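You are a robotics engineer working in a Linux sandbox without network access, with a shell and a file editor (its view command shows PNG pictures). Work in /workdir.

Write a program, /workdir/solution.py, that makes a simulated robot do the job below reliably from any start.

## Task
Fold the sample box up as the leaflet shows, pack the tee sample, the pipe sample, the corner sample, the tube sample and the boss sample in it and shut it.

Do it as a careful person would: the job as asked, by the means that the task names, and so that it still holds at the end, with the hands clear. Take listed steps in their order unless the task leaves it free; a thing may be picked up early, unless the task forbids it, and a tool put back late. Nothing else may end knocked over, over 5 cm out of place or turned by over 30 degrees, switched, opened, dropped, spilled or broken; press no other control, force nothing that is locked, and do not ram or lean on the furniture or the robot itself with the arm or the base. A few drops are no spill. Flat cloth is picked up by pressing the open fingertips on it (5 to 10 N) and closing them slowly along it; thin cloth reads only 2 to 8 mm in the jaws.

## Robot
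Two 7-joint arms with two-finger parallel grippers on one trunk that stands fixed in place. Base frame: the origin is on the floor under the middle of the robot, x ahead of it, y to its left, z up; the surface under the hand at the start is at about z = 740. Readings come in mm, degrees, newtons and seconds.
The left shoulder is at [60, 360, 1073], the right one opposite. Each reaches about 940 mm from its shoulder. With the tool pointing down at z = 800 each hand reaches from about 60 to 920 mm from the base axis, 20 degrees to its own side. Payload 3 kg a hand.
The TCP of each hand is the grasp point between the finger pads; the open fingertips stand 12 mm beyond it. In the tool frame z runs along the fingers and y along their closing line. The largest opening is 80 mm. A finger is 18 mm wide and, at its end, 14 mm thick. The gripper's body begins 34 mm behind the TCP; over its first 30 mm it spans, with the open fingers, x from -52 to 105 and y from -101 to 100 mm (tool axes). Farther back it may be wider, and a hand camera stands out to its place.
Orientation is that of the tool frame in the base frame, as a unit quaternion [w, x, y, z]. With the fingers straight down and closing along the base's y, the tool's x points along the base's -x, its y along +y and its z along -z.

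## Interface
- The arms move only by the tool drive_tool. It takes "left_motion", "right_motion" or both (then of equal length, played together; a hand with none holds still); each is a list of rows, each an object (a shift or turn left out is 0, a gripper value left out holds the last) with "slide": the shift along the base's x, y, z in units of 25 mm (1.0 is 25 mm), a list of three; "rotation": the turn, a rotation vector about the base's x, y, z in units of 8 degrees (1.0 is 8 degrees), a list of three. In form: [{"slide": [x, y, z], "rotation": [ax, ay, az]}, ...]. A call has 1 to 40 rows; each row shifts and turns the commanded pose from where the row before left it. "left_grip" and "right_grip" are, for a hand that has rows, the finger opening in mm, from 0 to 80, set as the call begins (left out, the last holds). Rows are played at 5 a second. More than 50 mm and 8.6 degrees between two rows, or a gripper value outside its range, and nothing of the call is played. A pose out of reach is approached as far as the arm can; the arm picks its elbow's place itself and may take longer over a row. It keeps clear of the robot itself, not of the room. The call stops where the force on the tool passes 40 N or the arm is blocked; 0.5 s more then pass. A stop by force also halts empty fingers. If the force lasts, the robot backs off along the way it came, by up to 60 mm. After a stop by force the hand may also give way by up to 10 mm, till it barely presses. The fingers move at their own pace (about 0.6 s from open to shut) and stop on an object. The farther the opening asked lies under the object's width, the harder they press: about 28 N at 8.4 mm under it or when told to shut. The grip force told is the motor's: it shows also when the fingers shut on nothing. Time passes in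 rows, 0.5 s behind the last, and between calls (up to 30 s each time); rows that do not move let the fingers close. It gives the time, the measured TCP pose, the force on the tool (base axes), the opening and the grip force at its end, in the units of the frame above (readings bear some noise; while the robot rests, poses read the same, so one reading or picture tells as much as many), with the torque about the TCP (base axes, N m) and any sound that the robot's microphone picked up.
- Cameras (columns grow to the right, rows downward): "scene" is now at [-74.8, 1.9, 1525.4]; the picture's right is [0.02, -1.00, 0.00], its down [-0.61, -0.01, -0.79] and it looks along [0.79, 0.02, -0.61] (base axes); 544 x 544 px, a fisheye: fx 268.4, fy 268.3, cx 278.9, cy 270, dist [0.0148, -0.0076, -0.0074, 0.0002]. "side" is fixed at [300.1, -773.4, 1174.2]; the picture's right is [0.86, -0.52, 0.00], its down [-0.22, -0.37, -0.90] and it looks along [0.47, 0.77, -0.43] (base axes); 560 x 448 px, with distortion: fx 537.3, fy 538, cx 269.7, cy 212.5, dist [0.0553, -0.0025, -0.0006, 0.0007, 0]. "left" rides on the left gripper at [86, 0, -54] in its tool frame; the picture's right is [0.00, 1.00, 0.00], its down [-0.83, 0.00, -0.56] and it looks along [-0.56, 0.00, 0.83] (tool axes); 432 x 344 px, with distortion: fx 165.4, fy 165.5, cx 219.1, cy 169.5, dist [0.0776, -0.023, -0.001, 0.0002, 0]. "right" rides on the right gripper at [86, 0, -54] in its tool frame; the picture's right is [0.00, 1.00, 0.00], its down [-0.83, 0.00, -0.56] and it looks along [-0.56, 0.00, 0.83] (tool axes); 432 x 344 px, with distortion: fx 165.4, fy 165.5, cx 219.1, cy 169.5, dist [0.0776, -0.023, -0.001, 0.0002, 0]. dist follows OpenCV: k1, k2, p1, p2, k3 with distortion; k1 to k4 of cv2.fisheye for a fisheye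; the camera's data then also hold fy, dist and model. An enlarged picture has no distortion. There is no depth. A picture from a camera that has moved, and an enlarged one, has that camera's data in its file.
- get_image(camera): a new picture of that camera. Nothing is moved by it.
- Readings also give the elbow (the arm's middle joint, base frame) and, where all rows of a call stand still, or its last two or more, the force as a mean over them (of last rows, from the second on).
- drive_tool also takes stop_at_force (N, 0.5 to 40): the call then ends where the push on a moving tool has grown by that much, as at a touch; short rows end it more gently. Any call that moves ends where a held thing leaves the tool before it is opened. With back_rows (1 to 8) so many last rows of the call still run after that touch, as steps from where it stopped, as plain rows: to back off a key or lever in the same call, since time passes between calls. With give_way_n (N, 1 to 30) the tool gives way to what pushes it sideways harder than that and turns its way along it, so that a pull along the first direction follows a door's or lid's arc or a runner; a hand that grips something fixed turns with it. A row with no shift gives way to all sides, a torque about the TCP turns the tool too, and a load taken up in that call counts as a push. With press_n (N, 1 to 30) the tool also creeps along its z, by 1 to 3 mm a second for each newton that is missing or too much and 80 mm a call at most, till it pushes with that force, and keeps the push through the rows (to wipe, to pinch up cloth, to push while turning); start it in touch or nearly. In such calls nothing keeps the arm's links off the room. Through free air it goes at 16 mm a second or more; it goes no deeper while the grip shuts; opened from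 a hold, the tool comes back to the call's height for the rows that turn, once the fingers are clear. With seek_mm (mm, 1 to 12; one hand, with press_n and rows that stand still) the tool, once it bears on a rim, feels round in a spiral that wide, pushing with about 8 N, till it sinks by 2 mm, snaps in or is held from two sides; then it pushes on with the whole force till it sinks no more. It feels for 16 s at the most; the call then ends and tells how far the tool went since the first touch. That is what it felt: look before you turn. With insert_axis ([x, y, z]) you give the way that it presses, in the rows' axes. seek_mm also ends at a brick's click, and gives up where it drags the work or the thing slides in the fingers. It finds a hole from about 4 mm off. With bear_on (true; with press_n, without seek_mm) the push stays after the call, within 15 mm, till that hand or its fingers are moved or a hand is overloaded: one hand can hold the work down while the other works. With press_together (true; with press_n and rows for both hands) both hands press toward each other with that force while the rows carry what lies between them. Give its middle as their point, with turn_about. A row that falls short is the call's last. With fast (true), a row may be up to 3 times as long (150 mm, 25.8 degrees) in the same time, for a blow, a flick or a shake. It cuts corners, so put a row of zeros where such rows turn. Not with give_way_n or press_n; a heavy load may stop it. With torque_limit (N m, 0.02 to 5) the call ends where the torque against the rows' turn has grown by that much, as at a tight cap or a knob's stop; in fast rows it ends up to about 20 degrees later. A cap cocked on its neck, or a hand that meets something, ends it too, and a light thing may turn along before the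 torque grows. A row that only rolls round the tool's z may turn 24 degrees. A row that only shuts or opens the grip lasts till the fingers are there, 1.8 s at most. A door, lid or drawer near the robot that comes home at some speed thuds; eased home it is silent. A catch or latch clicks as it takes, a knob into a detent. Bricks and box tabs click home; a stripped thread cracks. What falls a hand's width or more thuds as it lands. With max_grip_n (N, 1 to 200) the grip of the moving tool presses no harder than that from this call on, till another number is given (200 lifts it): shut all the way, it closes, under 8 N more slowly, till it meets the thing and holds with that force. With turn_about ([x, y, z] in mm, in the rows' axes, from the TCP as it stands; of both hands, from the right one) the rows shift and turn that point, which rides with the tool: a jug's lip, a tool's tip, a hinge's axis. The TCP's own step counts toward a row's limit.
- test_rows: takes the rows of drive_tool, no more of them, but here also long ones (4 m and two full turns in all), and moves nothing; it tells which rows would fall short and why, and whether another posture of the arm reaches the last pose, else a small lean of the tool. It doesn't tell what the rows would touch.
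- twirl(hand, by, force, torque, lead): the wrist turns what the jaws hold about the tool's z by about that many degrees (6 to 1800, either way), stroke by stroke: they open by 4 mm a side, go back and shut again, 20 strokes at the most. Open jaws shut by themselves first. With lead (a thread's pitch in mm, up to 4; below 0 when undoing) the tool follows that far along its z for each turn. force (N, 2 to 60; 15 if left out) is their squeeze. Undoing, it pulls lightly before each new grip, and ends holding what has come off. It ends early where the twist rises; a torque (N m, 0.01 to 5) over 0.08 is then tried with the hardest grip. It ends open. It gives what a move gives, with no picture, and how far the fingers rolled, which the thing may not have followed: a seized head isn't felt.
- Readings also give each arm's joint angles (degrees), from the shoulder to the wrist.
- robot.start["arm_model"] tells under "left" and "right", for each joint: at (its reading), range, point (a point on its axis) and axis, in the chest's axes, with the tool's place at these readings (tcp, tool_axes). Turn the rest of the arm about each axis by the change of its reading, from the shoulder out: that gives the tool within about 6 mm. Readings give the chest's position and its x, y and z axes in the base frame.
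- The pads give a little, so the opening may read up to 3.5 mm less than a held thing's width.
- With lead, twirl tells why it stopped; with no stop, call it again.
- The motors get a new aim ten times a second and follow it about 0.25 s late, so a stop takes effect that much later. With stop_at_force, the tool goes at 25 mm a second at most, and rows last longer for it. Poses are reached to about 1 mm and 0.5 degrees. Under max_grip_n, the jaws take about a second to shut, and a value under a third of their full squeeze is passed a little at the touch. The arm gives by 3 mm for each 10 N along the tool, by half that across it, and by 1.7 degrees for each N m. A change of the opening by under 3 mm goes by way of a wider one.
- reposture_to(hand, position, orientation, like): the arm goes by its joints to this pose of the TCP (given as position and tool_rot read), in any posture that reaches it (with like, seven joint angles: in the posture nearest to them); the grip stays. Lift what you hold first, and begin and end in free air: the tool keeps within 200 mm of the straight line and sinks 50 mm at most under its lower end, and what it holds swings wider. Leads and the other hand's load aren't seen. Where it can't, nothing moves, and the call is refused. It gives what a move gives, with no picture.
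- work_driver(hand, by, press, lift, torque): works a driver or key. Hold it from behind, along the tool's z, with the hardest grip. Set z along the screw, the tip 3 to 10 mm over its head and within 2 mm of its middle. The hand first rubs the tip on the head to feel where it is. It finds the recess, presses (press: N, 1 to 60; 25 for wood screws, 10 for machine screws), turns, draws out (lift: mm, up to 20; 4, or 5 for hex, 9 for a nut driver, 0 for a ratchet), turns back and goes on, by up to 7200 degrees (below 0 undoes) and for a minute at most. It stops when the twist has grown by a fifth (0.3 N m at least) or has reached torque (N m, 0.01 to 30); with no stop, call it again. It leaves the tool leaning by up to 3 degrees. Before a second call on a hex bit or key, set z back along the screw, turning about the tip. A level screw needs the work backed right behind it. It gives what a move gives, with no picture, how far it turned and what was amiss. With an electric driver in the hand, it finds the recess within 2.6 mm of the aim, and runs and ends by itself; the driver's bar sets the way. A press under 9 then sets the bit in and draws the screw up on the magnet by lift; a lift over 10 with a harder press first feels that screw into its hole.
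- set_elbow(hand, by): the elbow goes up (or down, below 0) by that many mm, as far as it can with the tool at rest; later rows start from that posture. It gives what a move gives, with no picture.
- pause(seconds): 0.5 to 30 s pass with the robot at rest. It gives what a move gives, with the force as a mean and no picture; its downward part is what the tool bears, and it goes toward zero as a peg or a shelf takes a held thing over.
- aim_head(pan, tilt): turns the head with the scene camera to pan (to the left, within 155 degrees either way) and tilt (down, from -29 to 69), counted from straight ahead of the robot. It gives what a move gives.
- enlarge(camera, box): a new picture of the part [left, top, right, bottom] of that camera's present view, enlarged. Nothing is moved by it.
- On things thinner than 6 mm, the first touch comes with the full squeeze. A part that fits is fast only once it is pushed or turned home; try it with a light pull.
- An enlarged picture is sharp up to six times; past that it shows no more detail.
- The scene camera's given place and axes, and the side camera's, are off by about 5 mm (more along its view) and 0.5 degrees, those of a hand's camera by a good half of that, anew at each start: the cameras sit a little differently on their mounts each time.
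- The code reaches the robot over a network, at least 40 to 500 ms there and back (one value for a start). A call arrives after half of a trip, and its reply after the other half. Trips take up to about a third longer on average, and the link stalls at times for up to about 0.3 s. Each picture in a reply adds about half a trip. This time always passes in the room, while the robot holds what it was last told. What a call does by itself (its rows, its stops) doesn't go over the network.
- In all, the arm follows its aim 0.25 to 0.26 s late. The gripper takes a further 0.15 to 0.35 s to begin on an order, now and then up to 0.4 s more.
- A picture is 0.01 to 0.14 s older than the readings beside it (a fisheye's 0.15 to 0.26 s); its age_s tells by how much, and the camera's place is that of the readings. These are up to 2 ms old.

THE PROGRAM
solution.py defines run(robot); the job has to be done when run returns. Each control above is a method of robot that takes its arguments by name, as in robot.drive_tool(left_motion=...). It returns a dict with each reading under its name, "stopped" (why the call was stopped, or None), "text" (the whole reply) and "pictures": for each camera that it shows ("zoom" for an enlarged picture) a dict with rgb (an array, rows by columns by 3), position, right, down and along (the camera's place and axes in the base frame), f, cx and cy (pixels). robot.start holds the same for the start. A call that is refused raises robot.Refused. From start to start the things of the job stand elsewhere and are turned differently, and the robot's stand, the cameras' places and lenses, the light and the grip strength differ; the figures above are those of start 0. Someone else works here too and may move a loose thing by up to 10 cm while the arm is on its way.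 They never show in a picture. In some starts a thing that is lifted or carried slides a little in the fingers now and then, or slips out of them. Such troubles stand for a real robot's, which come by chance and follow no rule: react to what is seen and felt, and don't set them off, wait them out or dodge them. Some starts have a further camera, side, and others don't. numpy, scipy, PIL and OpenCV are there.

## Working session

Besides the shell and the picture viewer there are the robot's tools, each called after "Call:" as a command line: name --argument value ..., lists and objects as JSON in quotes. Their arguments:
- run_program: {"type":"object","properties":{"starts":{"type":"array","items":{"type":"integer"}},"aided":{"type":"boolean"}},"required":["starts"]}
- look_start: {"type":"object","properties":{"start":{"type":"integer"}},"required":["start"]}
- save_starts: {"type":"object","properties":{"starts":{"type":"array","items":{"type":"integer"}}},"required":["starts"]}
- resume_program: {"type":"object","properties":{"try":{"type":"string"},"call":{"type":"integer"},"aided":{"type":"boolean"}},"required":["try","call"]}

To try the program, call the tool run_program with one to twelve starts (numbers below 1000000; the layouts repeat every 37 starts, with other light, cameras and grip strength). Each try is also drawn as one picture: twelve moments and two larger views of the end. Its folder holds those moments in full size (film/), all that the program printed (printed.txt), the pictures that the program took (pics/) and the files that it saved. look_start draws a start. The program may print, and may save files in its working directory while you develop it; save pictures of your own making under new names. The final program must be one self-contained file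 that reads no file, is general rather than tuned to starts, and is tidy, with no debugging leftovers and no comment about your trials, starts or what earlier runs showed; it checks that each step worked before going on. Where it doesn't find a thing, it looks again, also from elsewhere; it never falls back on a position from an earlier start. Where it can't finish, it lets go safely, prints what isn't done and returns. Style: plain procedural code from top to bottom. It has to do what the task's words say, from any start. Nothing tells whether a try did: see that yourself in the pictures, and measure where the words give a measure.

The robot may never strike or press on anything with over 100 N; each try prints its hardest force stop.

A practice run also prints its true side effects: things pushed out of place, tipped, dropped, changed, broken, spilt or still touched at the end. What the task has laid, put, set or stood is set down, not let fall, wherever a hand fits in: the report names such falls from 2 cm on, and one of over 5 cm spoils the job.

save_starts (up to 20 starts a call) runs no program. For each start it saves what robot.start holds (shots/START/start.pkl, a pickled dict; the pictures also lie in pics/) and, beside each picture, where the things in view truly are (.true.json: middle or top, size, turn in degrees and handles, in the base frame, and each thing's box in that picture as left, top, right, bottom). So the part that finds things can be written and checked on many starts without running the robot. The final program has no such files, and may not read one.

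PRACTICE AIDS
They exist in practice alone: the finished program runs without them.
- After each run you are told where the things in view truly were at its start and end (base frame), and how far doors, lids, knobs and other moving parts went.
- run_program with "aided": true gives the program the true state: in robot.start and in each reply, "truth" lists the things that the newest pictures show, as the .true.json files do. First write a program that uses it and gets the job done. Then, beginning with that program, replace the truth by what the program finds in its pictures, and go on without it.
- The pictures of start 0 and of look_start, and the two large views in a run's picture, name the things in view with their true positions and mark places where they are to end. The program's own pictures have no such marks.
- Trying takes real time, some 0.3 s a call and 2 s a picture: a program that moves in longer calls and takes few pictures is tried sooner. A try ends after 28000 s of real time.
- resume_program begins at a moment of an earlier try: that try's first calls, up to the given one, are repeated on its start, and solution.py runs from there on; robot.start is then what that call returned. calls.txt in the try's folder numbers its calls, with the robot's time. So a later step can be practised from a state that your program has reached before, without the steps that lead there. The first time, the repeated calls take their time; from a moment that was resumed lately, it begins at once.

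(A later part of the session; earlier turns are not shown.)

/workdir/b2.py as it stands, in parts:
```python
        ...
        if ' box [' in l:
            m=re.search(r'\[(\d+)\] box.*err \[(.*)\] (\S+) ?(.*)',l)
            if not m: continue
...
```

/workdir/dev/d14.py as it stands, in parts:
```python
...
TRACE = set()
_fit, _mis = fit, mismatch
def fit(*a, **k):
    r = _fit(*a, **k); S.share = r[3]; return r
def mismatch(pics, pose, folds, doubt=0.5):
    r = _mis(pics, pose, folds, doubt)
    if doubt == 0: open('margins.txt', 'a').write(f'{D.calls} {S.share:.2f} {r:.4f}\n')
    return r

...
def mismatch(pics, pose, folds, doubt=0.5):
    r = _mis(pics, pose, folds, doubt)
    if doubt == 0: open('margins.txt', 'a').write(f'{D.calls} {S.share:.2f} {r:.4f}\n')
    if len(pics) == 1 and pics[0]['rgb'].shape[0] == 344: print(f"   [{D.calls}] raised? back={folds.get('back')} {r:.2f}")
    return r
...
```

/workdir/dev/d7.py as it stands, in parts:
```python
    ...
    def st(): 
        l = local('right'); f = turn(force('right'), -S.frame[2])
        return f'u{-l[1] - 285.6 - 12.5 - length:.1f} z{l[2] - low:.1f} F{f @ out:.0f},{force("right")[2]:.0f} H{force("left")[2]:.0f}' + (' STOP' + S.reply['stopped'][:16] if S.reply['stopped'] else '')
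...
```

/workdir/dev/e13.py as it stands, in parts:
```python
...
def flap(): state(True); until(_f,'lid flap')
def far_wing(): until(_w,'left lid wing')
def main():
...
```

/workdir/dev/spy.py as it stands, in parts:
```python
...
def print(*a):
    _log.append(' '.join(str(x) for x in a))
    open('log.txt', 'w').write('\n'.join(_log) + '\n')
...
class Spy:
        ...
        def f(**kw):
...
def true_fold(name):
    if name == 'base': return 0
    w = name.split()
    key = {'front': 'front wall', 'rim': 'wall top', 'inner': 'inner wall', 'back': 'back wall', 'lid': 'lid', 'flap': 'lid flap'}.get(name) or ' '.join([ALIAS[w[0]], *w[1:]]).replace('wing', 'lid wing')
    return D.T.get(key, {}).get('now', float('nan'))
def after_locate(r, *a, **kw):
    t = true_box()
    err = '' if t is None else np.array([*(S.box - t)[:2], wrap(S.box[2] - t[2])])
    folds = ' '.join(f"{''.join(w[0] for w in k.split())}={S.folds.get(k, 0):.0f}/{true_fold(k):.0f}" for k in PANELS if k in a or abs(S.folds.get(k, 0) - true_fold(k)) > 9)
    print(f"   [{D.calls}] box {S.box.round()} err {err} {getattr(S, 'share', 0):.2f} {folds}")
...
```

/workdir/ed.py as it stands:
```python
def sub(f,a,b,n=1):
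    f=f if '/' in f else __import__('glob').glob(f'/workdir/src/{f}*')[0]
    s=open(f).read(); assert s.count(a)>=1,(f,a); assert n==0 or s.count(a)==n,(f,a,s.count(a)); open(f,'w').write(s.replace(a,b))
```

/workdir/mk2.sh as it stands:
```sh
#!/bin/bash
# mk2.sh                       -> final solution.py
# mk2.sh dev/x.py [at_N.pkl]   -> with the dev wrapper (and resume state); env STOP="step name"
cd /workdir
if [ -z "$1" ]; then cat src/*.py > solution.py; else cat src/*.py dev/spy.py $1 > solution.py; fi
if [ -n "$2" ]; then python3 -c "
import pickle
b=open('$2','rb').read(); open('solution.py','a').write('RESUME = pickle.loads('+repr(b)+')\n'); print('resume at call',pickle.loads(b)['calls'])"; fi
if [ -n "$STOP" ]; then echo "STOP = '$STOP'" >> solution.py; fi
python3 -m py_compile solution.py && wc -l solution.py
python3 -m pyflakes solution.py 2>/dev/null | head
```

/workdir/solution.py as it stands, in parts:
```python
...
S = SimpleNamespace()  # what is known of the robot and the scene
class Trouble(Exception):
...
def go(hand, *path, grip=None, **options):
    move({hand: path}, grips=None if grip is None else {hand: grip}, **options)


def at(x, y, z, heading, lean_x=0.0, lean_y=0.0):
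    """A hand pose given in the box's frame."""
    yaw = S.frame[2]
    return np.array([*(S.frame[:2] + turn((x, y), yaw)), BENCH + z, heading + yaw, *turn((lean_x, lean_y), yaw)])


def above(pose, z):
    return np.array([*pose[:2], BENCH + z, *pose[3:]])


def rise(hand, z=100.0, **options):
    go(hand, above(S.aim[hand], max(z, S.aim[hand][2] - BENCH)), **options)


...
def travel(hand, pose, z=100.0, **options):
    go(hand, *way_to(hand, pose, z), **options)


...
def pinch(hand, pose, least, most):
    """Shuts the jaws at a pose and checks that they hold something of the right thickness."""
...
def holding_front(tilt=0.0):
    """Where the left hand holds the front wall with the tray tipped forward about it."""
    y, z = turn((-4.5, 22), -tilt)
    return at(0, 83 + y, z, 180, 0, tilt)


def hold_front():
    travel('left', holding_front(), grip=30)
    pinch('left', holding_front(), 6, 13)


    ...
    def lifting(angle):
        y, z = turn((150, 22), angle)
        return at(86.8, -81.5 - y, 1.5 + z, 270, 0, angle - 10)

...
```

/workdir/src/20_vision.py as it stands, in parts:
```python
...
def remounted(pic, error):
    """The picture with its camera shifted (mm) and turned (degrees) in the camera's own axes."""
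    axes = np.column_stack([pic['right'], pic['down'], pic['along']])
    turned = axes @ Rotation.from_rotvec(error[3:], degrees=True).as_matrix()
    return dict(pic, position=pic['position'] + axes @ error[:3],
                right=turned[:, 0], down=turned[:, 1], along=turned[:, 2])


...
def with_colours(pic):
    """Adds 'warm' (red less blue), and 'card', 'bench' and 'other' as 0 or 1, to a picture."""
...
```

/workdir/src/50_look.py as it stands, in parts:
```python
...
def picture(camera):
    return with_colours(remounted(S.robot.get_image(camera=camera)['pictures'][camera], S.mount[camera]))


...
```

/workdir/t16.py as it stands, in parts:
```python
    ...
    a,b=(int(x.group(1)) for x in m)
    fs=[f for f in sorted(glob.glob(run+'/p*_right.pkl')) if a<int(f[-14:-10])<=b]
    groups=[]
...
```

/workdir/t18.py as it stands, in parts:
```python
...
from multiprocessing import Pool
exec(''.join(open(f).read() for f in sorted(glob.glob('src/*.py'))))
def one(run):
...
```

```bash
cd /workdir; for s in 101 122 119; do echo == $s; sed -n '/## folding the back wall/,$p' runs/077_start$s/log.txt | grep -v -E "inspect|reposture" | cut -c1-190; done; for s in 119 121 122; do sed -n '/## shut_lid/,$p' runs/077_start$s/trace.txt | sed -n 7,14p | cut -c1-200; done
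```

```text
== 101
## folding the back wall up call 265 t=609
   [269] box [ 606. -109.   -0.] err [-0.1  0.4  0.5] 0.85 b=0/0
   [280] box [601.  21.   0.] err [-0.5  0.5  0.1] 0.86 
   [289] raised? back=90 0.05
   [289] raised? back=0 0.57
   [302] box [603.  21.   0.] err [-0.4  0.5  0.2] 0.67 b=0/4
## creasing the flap call 302 t=704
   [306] box [603.  22.   0.] err [-0.4  1.   0.2] 0.60 f=10/1
   [327] box [603.  21.   0.] err [-0.5  1.3  0.2] 0.63 f=65/58
## creasing the far wing call 327 t=766
   [331] box [605.  21.   0.] err [0.7 1.4 0.4] 0.64 fw=13/0
   [354] box [604.  20.   0.] err [0.2 0.9 0.3] 0.65 fw=88/96
## creasing the near wing call 354 t=839
   [358] box [603.  20.   0.] err [-1.2  1.3  0.2] 0.66 nw=21/0 fw=84/96
   [374] box [606.  20.   0.] err [-0.1  1.5  0.2] 0.64 f=69/58 nw=80/91 fw=85/96
   [392] box [606.  20.   0.] err [0.4 1.4 0.3] 0.63 f=69/58 nw=82/98 fw=84/96
   [408] box [606.  20.   0.] err [0.4 0.8 0.2] 0.62 f=71/58 nw=81/98 fw=83/96
   [424] box [607.  20.   0.] err [0.6 1.3 0. ] 0.64 f=71/58 nw=80/98 fw=82/96
Not done: creasing the near wing, and the steps after it.
t=1052
== 122
## folding the back wall up call 253 t=566
   [257] box [ 603. -110.    1.] err [-0.   1.  -0.5] 0.84 b=0/0
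   [268] box [601.  20.   0.] err [-0.3  0.3  0.1] 0.84 
   [277] raised? back=90 0.05
   [277] raised? back=0 0.52
   [290] box [601.  21.   0.] err [0.  0.3 0.3] 0.76 b=0/1
## creasing the flap call 290 t=656
   [294] box [601.  21.   0.] err [-0.  -0.1  0.5] 0.77 f=7/1
   [317] box [602.  21.   0.] err [1.  1.5 0.2] 0.70 f=57/55
## creasing the far wing call 317 t=720
   [321] box [602.  21.   0.] err [0.8 1.4 0.2] 0.72 fw=0/0
   [344] box [602.  20.   0.] err [0.  0.7 0.2] 0.68 fw=91/98
## creasing the near wing call 344 t=788
   [348] box [602.  20.   0.] err [0.2 0.6 0.2] 0.75 nw=10/0
   [364] box [604.  20.   0.] err [-0.6  1.5  0.1] 0.68 nw=89/91
## packing the samples call 364 t=843
   [368] box [605.  20.   0.] err [-0.   1.2  0.1] 0.68 
   [368] packed [] area 0
       fw=90 iw=98 lbe=90 lfe=90 ls=90 rbe=90 rfe=90 rs=89 wt=81 lidz -740.0
   [371] scan pipe[774. 278.]e13 corner[658. 270.]e3 tee[664. 356.]e12 boss[578. 324.]e13 tube[542. 400.]e6 5
packing the samples: the left jaws read 0.0 mm
   [383] box [605.  20.   0.] err [-0.2  1.2  0.1] 0.69 
   [383] packed [] area 0
       fw=90 iw=98 lbe=90 lfe=90 ls=90 rbe=90 rfe=90 rs=89 wt=81 lidz -740.0
   [386] scan pipe[774. 278.]e13 corner[658. 270.]e3 tee[664. 356.]e12 boss[578. 324.]e13 tube[520. 454.]e18 5
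   [405] box [605.  20.   0.] err [0.1 1.2 0.2] 0.69 
   [405] packed ['boss'] area 1550
   [408] scan pipe[776. 278.]e15 corner[658. 270.]e3 tee[664. 356.]e12 tube[520. 454.]e18 4
   [426] box [605.  20.   0.] err [0.2 1.1 0.1] 0.67 
   [426] packed ['boss', 'tee'] area 3079
   [429] scan pipe[776. 278.]e15 corner[658. 270.]e3 tube[520. 454.]e18 3
   [447] box [605.  20.   0.] err [0.4 1.2 0.2] 0.69 
   [447] packed ['boss', 'tee', 'corner'] area 4743
   [450] scan pipe[774. 278.]e13 tube[520. 454.]e18 2
   [471] box [606.  21.   0.] err [0.7 1.5 0.2] 0.70 
   [471] packed ['boss', 'tee', 'corner', 'pipe'] area 6605
   [475] scan tube[520. 454.]e18 1
   [497] box [605.  20.   0.] err [0.4 1.4 0.2] 0.68 
   [497] packed ['boss', 'tee', 'corner', 'pipe', 'tube'] area 8668
       fw=90 iw=98 lbe=90 lfe=90 ls=90 rbe=90 rfe=90 rs=89 wt=81 lidz -740.0
## shutting the lid call 497 t=1087
   [497] shut False ns=88 fs=91 nbe=90 fbe=90 nfe=90 ffe=90 f=90 r=79 i=100 f=59 fw=93 nw=87 || fw=90 iw=98 lbe=90 lfe=90 ls=90 rbe=90 rfe=90 rs=89 wt=81
   [546] shut True ns=88 fs=91 nbe=90 fbe=90 nfe=90 ffe=90 f=90 r=79 i=100 b=87 f=59 fw=93 nw=87 l=91 || 
The box is folded, packed and shut.
t=1164
== 119
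## folding the back wall up call 251 t=579
   [255] box [ 544. -110.   -1.] err [-1.7 -0.2 -0.1] 0.82 b=0/-0
   [266] box [550.  21.   0.] err [-1.5 -1.2  0.3] 0.83 
   [275] raised? back=90 0.05
   [275] raised? back=0 0.56
   [288] box [550.  20.   0.] err [-1.3 -0.6  0.1] 0.67 b=0/2
## creasing the flap call 288 t=668
   [292] box [550.  20.  -0.] err [-1.3 -0.7 -0.3] 0.69 f=10/1
   [314] box [550.  21.  -0.] err [-2.2  0.  -0. ] 0.63 f=57/54
## creasing the far wing call 314 t=727
   [318] box [551.  21.   0.] err [-1.1 -0.1  0.1] 0.68 fw=11/0
   [340] box [551.  20.  -0.] err [-1.1 -0.9 -0. ] 0.66 fw=89/96
## creasing the near wing call 340 t=796
   [344] box [550.  20.  -0.] err [-2.1 -0.6 -0.1] 0.67 nw=20/0
   [361] box [552.  21.  -0.] err [-1.2 -0.4 -0.1] 0.65 nw=81/91
   [376] box [553.  21.  -0.] err [-1.2 -0.1 -0. ] 0.63 nw=81/94 fw=86/96
   [392] box [553.  21.  -0.] err [-2.1  0.2 -0.1] 0.64 nw=88/97 fw=84/96
## packing the samples call 392 t=948
   [396] box [552.  21.  -0.] err [-2.5 -0.  -0.1] 0.66 f=63/54 nw=86/97 fw=83/96
   [396] packed [] area 0
       fw=90 iw=98 lbe=90 lfe=90 ls=90 rbe=90 rfe=90 rs=89 wt=81 lidz -740.0
   [399] scan corner[788. 270.]e16 boss[754. 134.]e15 pipe[710. 294.]e8 tee[562. 286.]e10 tube[496. 268.]e2 5
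   [417] box [553.  21.  -0.] err [-2.  -0.3 -0.1] 0.62 f=63/54 nw=85/97 fw=84/96
   [417] packed ['tube'] area 1919
   [420] scan corner[788. 270.]e16 boss[754. 134.]e15 pipe[710. 294.]e8 tee[562. 286.]e10 4
   [439] box [554.  21.  -0.] err [-1.3  0.4 -0. ] 0.61 nw=84/97 fw=84/96
   [439] packed ['tube', 'tee'] area 3450
   [442] scan corner[788. 270.]e16 boss[754. 134.]e15 pipe[708. 294.]e6 3
   [460] box [554.  21.  -0.] err [-1.2  0.2 -0. ] 0.64 nw=84/97 fw=85/96
   [460] packed ['tube', 'tee', 'pipe'] area 5175
   [463] scan corner[788. 270.]e16 boss[754. 134.]e15 2
   [485] box [554.  21.  -0.] err [-1.2 -0.1 -0. ] 0.66 f=63/54 nw=83/97 fw=85/96
   [485] packed ['tube', 'tee', 'pipe', 'boss'] area 6682
   [488] scan corner[788. 270.]e16 1
   [509] box [553.  21.  -0.] err [-1.7 -0.2 -0.1] 0.66 nw=84/97 fw=85/96
   [509] packed ['tube', 'tee', 'pipe', 'boss', 'corner'] area 7934
       fw=90 iw=98 lbe=90 lfe=90 ls=90 rbe=90 rfe=90 rs=89 wt=81 lidz -740.0
## shutting the lid call 509 t=1163
   [509] shut False ns=89 fs=90 nbe=90 fbe=90 nfe=90 ffe=90 f=90 r=79 i=100 f=63 fw=85 nw=84 || fw=90 iw=98 lbe=90 lfe=90 ls=90 rbe=90 rfe=90 rs=89 wt=81
   [558] shut True ns=89 fs=90 nbe=90 fbe=90 nfe=90 ffe=90 f=90 r=79 i=100 b=90 f=63 fw=85 nw=84 l=90 || 
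The box is folded, packed and shut.
t=1240
[521] r[  87. -172.  124.] F[-1.  0. -4.] w3 | llw=90 lf=54 box[ 1. -1.  0.] t0 lidz 103
[523] r[  88. -215.   74.] F[ 0. -1.  0.] w3 | llw=90 lf=54 box[ 1. -2.  0.] t0 lidz 58
[525] r[  88. -215.   74.] F[ 1. -0. -0.] w44 | llw=90 lf=54 box[ 1. -1.  0.] t0 lidz 26
[527] r[  88. -214.  170.] F[ 0. -0.  0.] w44 | llw=90 lf=54 box[ 1. -1.  0.] t0 lidz -740
[529] r[   0. -346.   12.] F[-1.  0. -0.] w0 | lf=54 rlw=97 box[ 1. -1.  0.] t0 lidz 26
[531] r[ -1. -91. 185.] F[ 0. -0.  1.] w0 | llw=90 l=11 lf=46 rlw=97 box[ 1. -1.  0.] t0 lidz 129
[533] l[-1. 78. 23.] F[ 1. -1.  0.] w30 | llw=90 l=11 lf=46 rlw=97 box[ 1. -1.  0.] t0 lidz 129
[535] l[ -1. 260. 130.] F[ 0.  0. -0.] w30 | bw=84 llw=90 l=10 lf=46 rlw=97 box[ 1. -1.  0.] t0 lidz 129
[495] r[  86. -174.  123.] F[ 1. -1.  1.] w3 | llw=90 l=2 lf=55 box[ 1. -0. -1.] t0 lidz 101
[497] r[  86. -215.   74.] F[ 3. -2. -0.] w3 | llw=90 l=1 lf=55 box[ 1. -0. -1.] t0 lidz 59
[499] r[  86. -215.   74.] F[-0. -0.  1.] w44 | llw=90 l=1 lf=55 box[ 1. -1.  0.] t0 lidz 30
[501] r[  86. -215.  169.] F[-1.  0.  2.] w44 | llw=90 lf=55 box[ 1. -1.  0.] t0 lidz -740
[503] r[   1. -346.   12.] F[ 0.  0. -0.] w0 | l=1 lf=55 box[ 2. -0.  0.] t0 lidz 28
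[505] r[ -1. -92. 184.] F[-0. -0.  0.] w0 | llw=90 l=11 lf=47 rlw=99 box[ 2. -0.  0.] t0 lidz 129
[507] l[-0. 78. 21.] F[-0.  0. -0.] w30 | llw=90 l=11 lf=47 rlw=99 box[ 2. -0.  0.] t0 lidz 129
[509] l[ -1. 260. 130.] F[ 1. -1. -1.] w30 | bw=84 llw=90 l=10 lf=47 rlw=99 box[ 2. -0.  0.] t0 lidz 129
[509] r[  87. -173.  123.] F[ 1. -3.  1.] w3 | llw=90 l=3 lf=55 box[-0.  1. -0.] t0 lidz 96
[511] r[  86. -216.   74.] F[ 1. -1. -0.] w3 | llw=90 l=2 lf=55 box[-0. -0. -0.] t0 lidz 52
[513] r[  87. -216.   74.] F[-0.  1.  0.] w44 | llw=90 l=2 lf=55 box[-0. -0. -0.] t0 lidz 27
[515] r[  87. -216.  170.] F[ 0. -0. -1.] w44 | llw=90 lf=55 box[-0. -0. -0.] t0 lidz -740
[517] r[   0. -347.   13.] F[-0.  1. -0.] w0 | l=2 lf=55 box[-0. -0.  1.] t0 lidz 27
[519] r[  2. -93. 184.] F[-0.  0. -0.] w0 | llw=90 l=11 lf=48 rlw=91 box[-0. -0.  1.] t0 lidz 129
[521] l[-0. 78. 21.] F[ 0.  0. -0.] w30 | llw=90 l=11 lf=48 rlw=91 box[-0. -0.  1.] t0 lidz 129
[523] l[ -1. 259. 129.] F[-0. -0. -0.] w30 | bw=84 llw=90 l=10 lf=48 rlw=91 box[-0. -0.  1.] t0 lidz 129
```

```bash
cd /workdir && cat > t20.py <<'E'
import sys,glob,pickle,re,numpy as np,cv2
G={}; exec(''.join(open(f).read() for f in sorted(glob.glob('src/*.py'))),G); globals().update({k:G[k] for k in ('fit','mismatch','with_colours','remounted')})
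def load(f):
    d=pickle.load(open(f,'rb')); p=dict(d['pic'],rgb=cv2.imread(f[:-3]+'png')[...,::-1])
    return with_colours(remounted(p,d['state']['mount']['right'])),d
KEY={'back':'back wall','lid':'lid','flap':'lid flap','near wing':'right lid wing','far wing':'left lid wing'}
for run in sys.argv[1:]:
    log=open(run+'/log.txt').read(); log=log[log.index('## creasing the flap'):]
    for n in [int(m) for m in re.findall(r'\[(\d+)\] box',log)][:9]:
        fs=[f for f in sorted(glob.glob(run+'/p*_right.pkl')) if int(f[-14:-10])<=n][-2:]
        (a,da),(b,db)=map(load,fs); st=db['state']; T={**da['truth'],**db['truth']}
        true={k:T.get(v,{}).get('now',np.nan) for k,v in KEY.items()}
        out=f'{n} true '+' '.join(f'{v:4.0f}' for v in true.values())
        for extra in ((),('back',),('back','lid')):
            folds=dict(st['folds']); pose=st['box']
            for k in ('flap','near wing','far wing'):
                if true[k]>30 and folds.get(k,0)<30: folds[k]=round(true[k],-1)
                if true[k]<30: folds[k]=0
            for _ in range(2):
                up=[k for k in folds if folds[k] and k.endswith(('side','wing','flap'))]+list(extra)
                pose,folds,_,share=fit([a,b],pose,folds,up)
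            out+=' | '+' '.join(f'{folds.get(k,0):3.0f}' for k in KEY)+f' s{share:.2f} m{mismatch([a,b],pose,folds,0):.3f}'
        print(out)
E
python3 t20.py runs/077_start101 runs/077_start119 runs/077_start122
```

```text
306 true    4   -0    1    0    0 |   0   0   0   0   0 s0.62 m0.011 |   4   0   0   0   0 s0.84 m0.000 |   4   0   0   0   0 s0.83 m0.000
327 true    5    0   58    0    0 |   0   0  65   0   0 s0.63 m0.014 |   5   0  57   0   0 s0.81 m0.001 |   5   1  57   0   0 s0.81 m0.001
331 true    5    0   58    0    0 |   0   0  65   0   0 s0.62 m0.014 |   5   0  57   0   0 s0.80 m0.001 |   5   1  57   0   0 s0.79 m0.001
354 true    6    0   58    0   96 |   0   0  67   0 100 s0.63 m0.022 |   6   0  57   0  96 s0.82 m0.001 |   6   1  57   0  96 s0.82 m0.001
358 true    6    0   58    0   96 |   0   0  66   0  86 s0.65 m0.014 |   6   0  57   0  96 s0.81 m0.001 |   6   0  57   0  96 s0.81 m0.001
374 true    7    0   58   91   96 |   0   0  69  85  84 s0.65 m0.009 |   7   0  58  91  96 s0.84 m0.000 |   7  -1  60  89  94 s0.80 m0.001
392 true    7    0   58   98   96 |   0   0  69  82  84 s0.62 m0.009 |   3   0  65  80  87 s0.67 m0.005 |   6  -5  66  80  88 s0.71 m0.005
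408 true    8    0   58   98   96 |   0   0  71  82  83 s0.63 m0.010 |   3   0  66  82  87 s0.67 m0.005 |   7  -5  67  82  87 s0.72 m0.006
424 true    8    0   58   98   96 |   0   0  71  81  82 s0.64 m0.010 |   3   0  67  81  85 s0.65 m0.006 |   7  -5  67  80  86 s0.72 m0.005
292 true    2   -0    1    0    0 |   0   0   0   0   0 s0.64 m0.006 |   2   0   0   0   0 s0.83 m0.001 |   2   0   0   0   0 s0.83 m0.001
314 true    3    0   54    0    0 |   0   0  57   0   0 s0.63 m0.011 |   4   0  53   0   0 s0.80 m0.002 |   3   1  52   0   0 s0.80 m0.002
318 true    3    0   54    0    0 |   0   0  58   0   0 s0.66 m0.012 |   4   0  53   0   0 s0.83 m0.002 |   3   0  53   0   0 s0.83 m0.002
340 true    4    0   54    0   96 |   0   0  60   0  91 s0.66 m0.014 |   5   0  53   0  97 s0.83 m0.002 |   5   0  53   0  97 s0.83 m0.002
344 true    4    0   54    0   96 |   0   0  59   0  90 s0.64 m0.013 |   5   0  53   0  96 s0.81 m0.002 |   5   0  53   0  96 s0.81 m0.002
361 true    5    0   54   91   96 |   0   0  60  87  86 s0.65 m0.009 |   5   0  53  92  96 s0.83 m0.002 |   5   0  52  92  96 s0.83 m0.002
376 true    5    0   54   94   96 |   0   0  61  82  86 s0.63 m0.010 |   5   0  55  83  94 s0.73 m0.003 |   6  -4  58  84  91 s0.73 m0.005
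392 true    6    0   54   97   96 |   0   0  63  83  85 s0.64 m0.010 |   4   0  56  83  92 s0.73 m0.003 |   6  -4  59  83  91 s0.72 m0.005
396 true    6    0   54   97   96 |   0   0  63  86  83 s0.66 m0.011 |   4   0  57  92  91 s0.77 m0.004 |   7  -5  60  90  90 s0.77 m0.005
294 true    1   -0    1    0    0 |   0   0   0   0   0 s0.76 m0.003 |   2   0   0   0   0 s0.84 m0.000 |   1   0   0   0   0 s0.83 m0.000
317 true    2    0   55    0    0 |   0   0  57   0   0 s0.70 m0.005 |   2   0  54   0   0 s0.77 m0.001 |   2   1  54   0   0 s0.77 m0.001
321 true    2    0   55    0    0 |   0   0  57   0   0 s0.72 m0.005 |   2   0  55   0   0 s0.87 m0.001 |   2   1  54   0   0 s0.86 m0.001
344 true    3    0   55    0   98 |   0   0  58   0  93 s0.68 m0.007 |   3   0  54   0  98 s0.82 m0.001 |   3   1  54   0  98 s0.82 m0.001
348 true    3    0   55    0   98 |   0   0  59   0  92 s0.71 m0.006 |   3   0  54   0  98 s0.85 m0.001 |   3   0  54   0  98 s0.84 m0.001
364 true    4    0   55   91   98 |   0   0  59  88  90 s0.68 m0.005 |   4   0  53  92  98 s0.84 m0.000 |   4   0  53  92  98 s0.83 m0.000
368 true    4    0   55   91   98 |   0   0  60  88  91 s0.68 m0.005 |   4   0  54  92  98 s0.81 m0.000 |   4   0  54  92  98 s0.81 m0.000
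383 true    4    0   55   91   98 |   0   0  60  88  91 s0.69 m0.005 |   4   0  54  92  98 s0.83 m0.000 |   4   0  54  92  98 s0.84 m0.000
405 true    4    0   55   91   98 |   0   0  60  88  92 s0.69 m0.005 |   4   0  54  92  98 s0.82 m0.000 |   4   0  54  92  98 s0.82 m0.000
```

```bash
cd /workdir && python3 - <<'E'
from ed import sub
sub('50', """            upright = [name for name in folds if folds[name] and name.endswith(('side', 'back', 'wing', 'flap'))]
            pose, folds, _, share = fit(pics, pose, folds, upright)
""", """            springy = [name for name in folds
                       if name == 'back' or folds[name] and name.endswith(('side', 'wing', 'flap'))]
            pose, folds, _, share = fit(pics, pose, folds, springy)
""")
sub('60', """    go('right', at(0, -231, 20, 270), mm=15)
    go('right', at(0, -170, 8, 270), at(0, -170, 4, 270), mm=10, hold=25)
    rise('right', mm=15)
""", """    go('right', at(0, -231, 20, 270), at(0, -270, 10, 270), mm=15)
    go('left', holding_front(6), holding_front(12), mm=4, deg=2.5, hold=15)
    go('left', holding_front(6), holding_front(), mm=4, deg=2.5)
    rise('right', mm=15)
""")
sub('60', "flat = S.folds.get('back', 0) < 30", "flat = S.folds['back'] < 30")
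sub('60', """        travel('right', above(lifting(0), 100), grip=44)
        hold_front()
        go('right', lifting(0), mm=20)
        pinch('right', lifting(0), 1.2, 5)
        S.folds['back'] = 10
        go('right', *[lifting(angle) for angle in range(5, 46, 5)], mm=15, hold=10)
""", """        wing = lifting(max(0, S.folds['back']))
        travel('right', above(wing, 110), grip=44)
        hold_front()
        go('right', wing, mm=20)
        pinch('right', wing, 1.2, 5)
        S.folds['lid'] = 0
        go('right', *[lifting(angle) for angle in range(10, 51, 5)], mm=15, hold=10)
""")
sub('60', "go('right', *[lifting(angle) for angle in range(40, 19, -5)], mm=15)", "go('right', *[lifting(angle) for angle in range(45, 19, -5)], mm=15)")
sub('90', "if not S.folds.get('back'):", "if 'lid' not in S.folds:")
sub('90', "back=max(1, folds['back'])", "back=folds['back']")
E
./mk2.sh && python3 mock.py 2; awk 'length>120' solution.py; python3 - <<'E'
s=open('/workdir/dev/spy.py').read()
s=s.replace("if k in a or abs(","if k in a or k == 'back' and k in S.folds or abs(")
open('/workdir/dev/spy.py','w').write(s)
E
./mk2.sh dev/d14.py; cat b2.py
```

```text
1235 solution.py
The box is folded, packed and shut.
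mock time 18
1379 solution.py
# b2.py RUN [start]: anomalies only
import sys,re,glob
for d in sorted(glob.glob(f'/workdir/runs/{sys.argv[1]}_start{sys.argv[2] if len(sys.argv)>2 else "*"}')):
    out=[]; F={}; step=''
    for l in open(d+'/log.txt').read().split('\n'):
        n=len(out)
        if l.startswith('##'): step=re.sub(r'## (\w+) (the )?(.*) call (\d+) t=(\d+)',r'|\3:',l); continue
        if ' box [' in l:
            m=re.search(r'\[(\d+)\] box.*err \[(.*)\] (\S+) ?(.*)',l)
            if not m: continue
            e=[abs(float(x)) for x in m[2].split()]
            if max(e[:2])>3.2 or e[2]>1.5: out.append(f'[{m[1]}]E[{m[2]}]')
            if 0<float(m[3])<.56: out.append(f'[{m[1]}]s{m[3]}')
            for w in m[4].split():
                k,v=w.split('='); a,b=map(float,v.split('/'))
                if k in('ns','fs','f','fw','nw') and b>5: F.setdefault(k,b)
                if abs(a-b)>(14 if k.endswith('e') else 7): out.append(f'[{m[1]}]{w}')
        elif 'inspect' in l and '!!' not in l:
            w=l.split()
            if len(w)>4 and w[3]=='is' and (w[2]!=w[4] or w[-1]!='0' or abs(float(w[-3]))>6): out.append(l.strip())
        elif '] shut' in l:
            if ' b=' in l: out.append('shut '+l.split()[2]+' '+' '.join(w for w in l.split() if w.split('=')[0] in ('b','l','bw')))
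        elif any(k in l for k in ('scan','!!','] packed','reposture_to','drive_tool','heard: click')) or 'edge' in l[:8] or not l.strip(): pass
        else:
            s=re.sub(r' ?\(the readings are.*|; the commanded pose.*|the force on the tool passed its limit at |out of reach, approached as far as the arm can: row \d+ |\(1 is at the shoulder\)|stopped in | hand','',l.strip())
            if ': row' in s and s[0]!='[': s='RETRY'
            out.append('<'+s[:130]+'>')
        if len(out)>n and step: out.insert(n,step); step=''
    print(d.split('_start')[1],' '.join(f'{k}{v:.0f}' for k,v in F.items()),*out)
```

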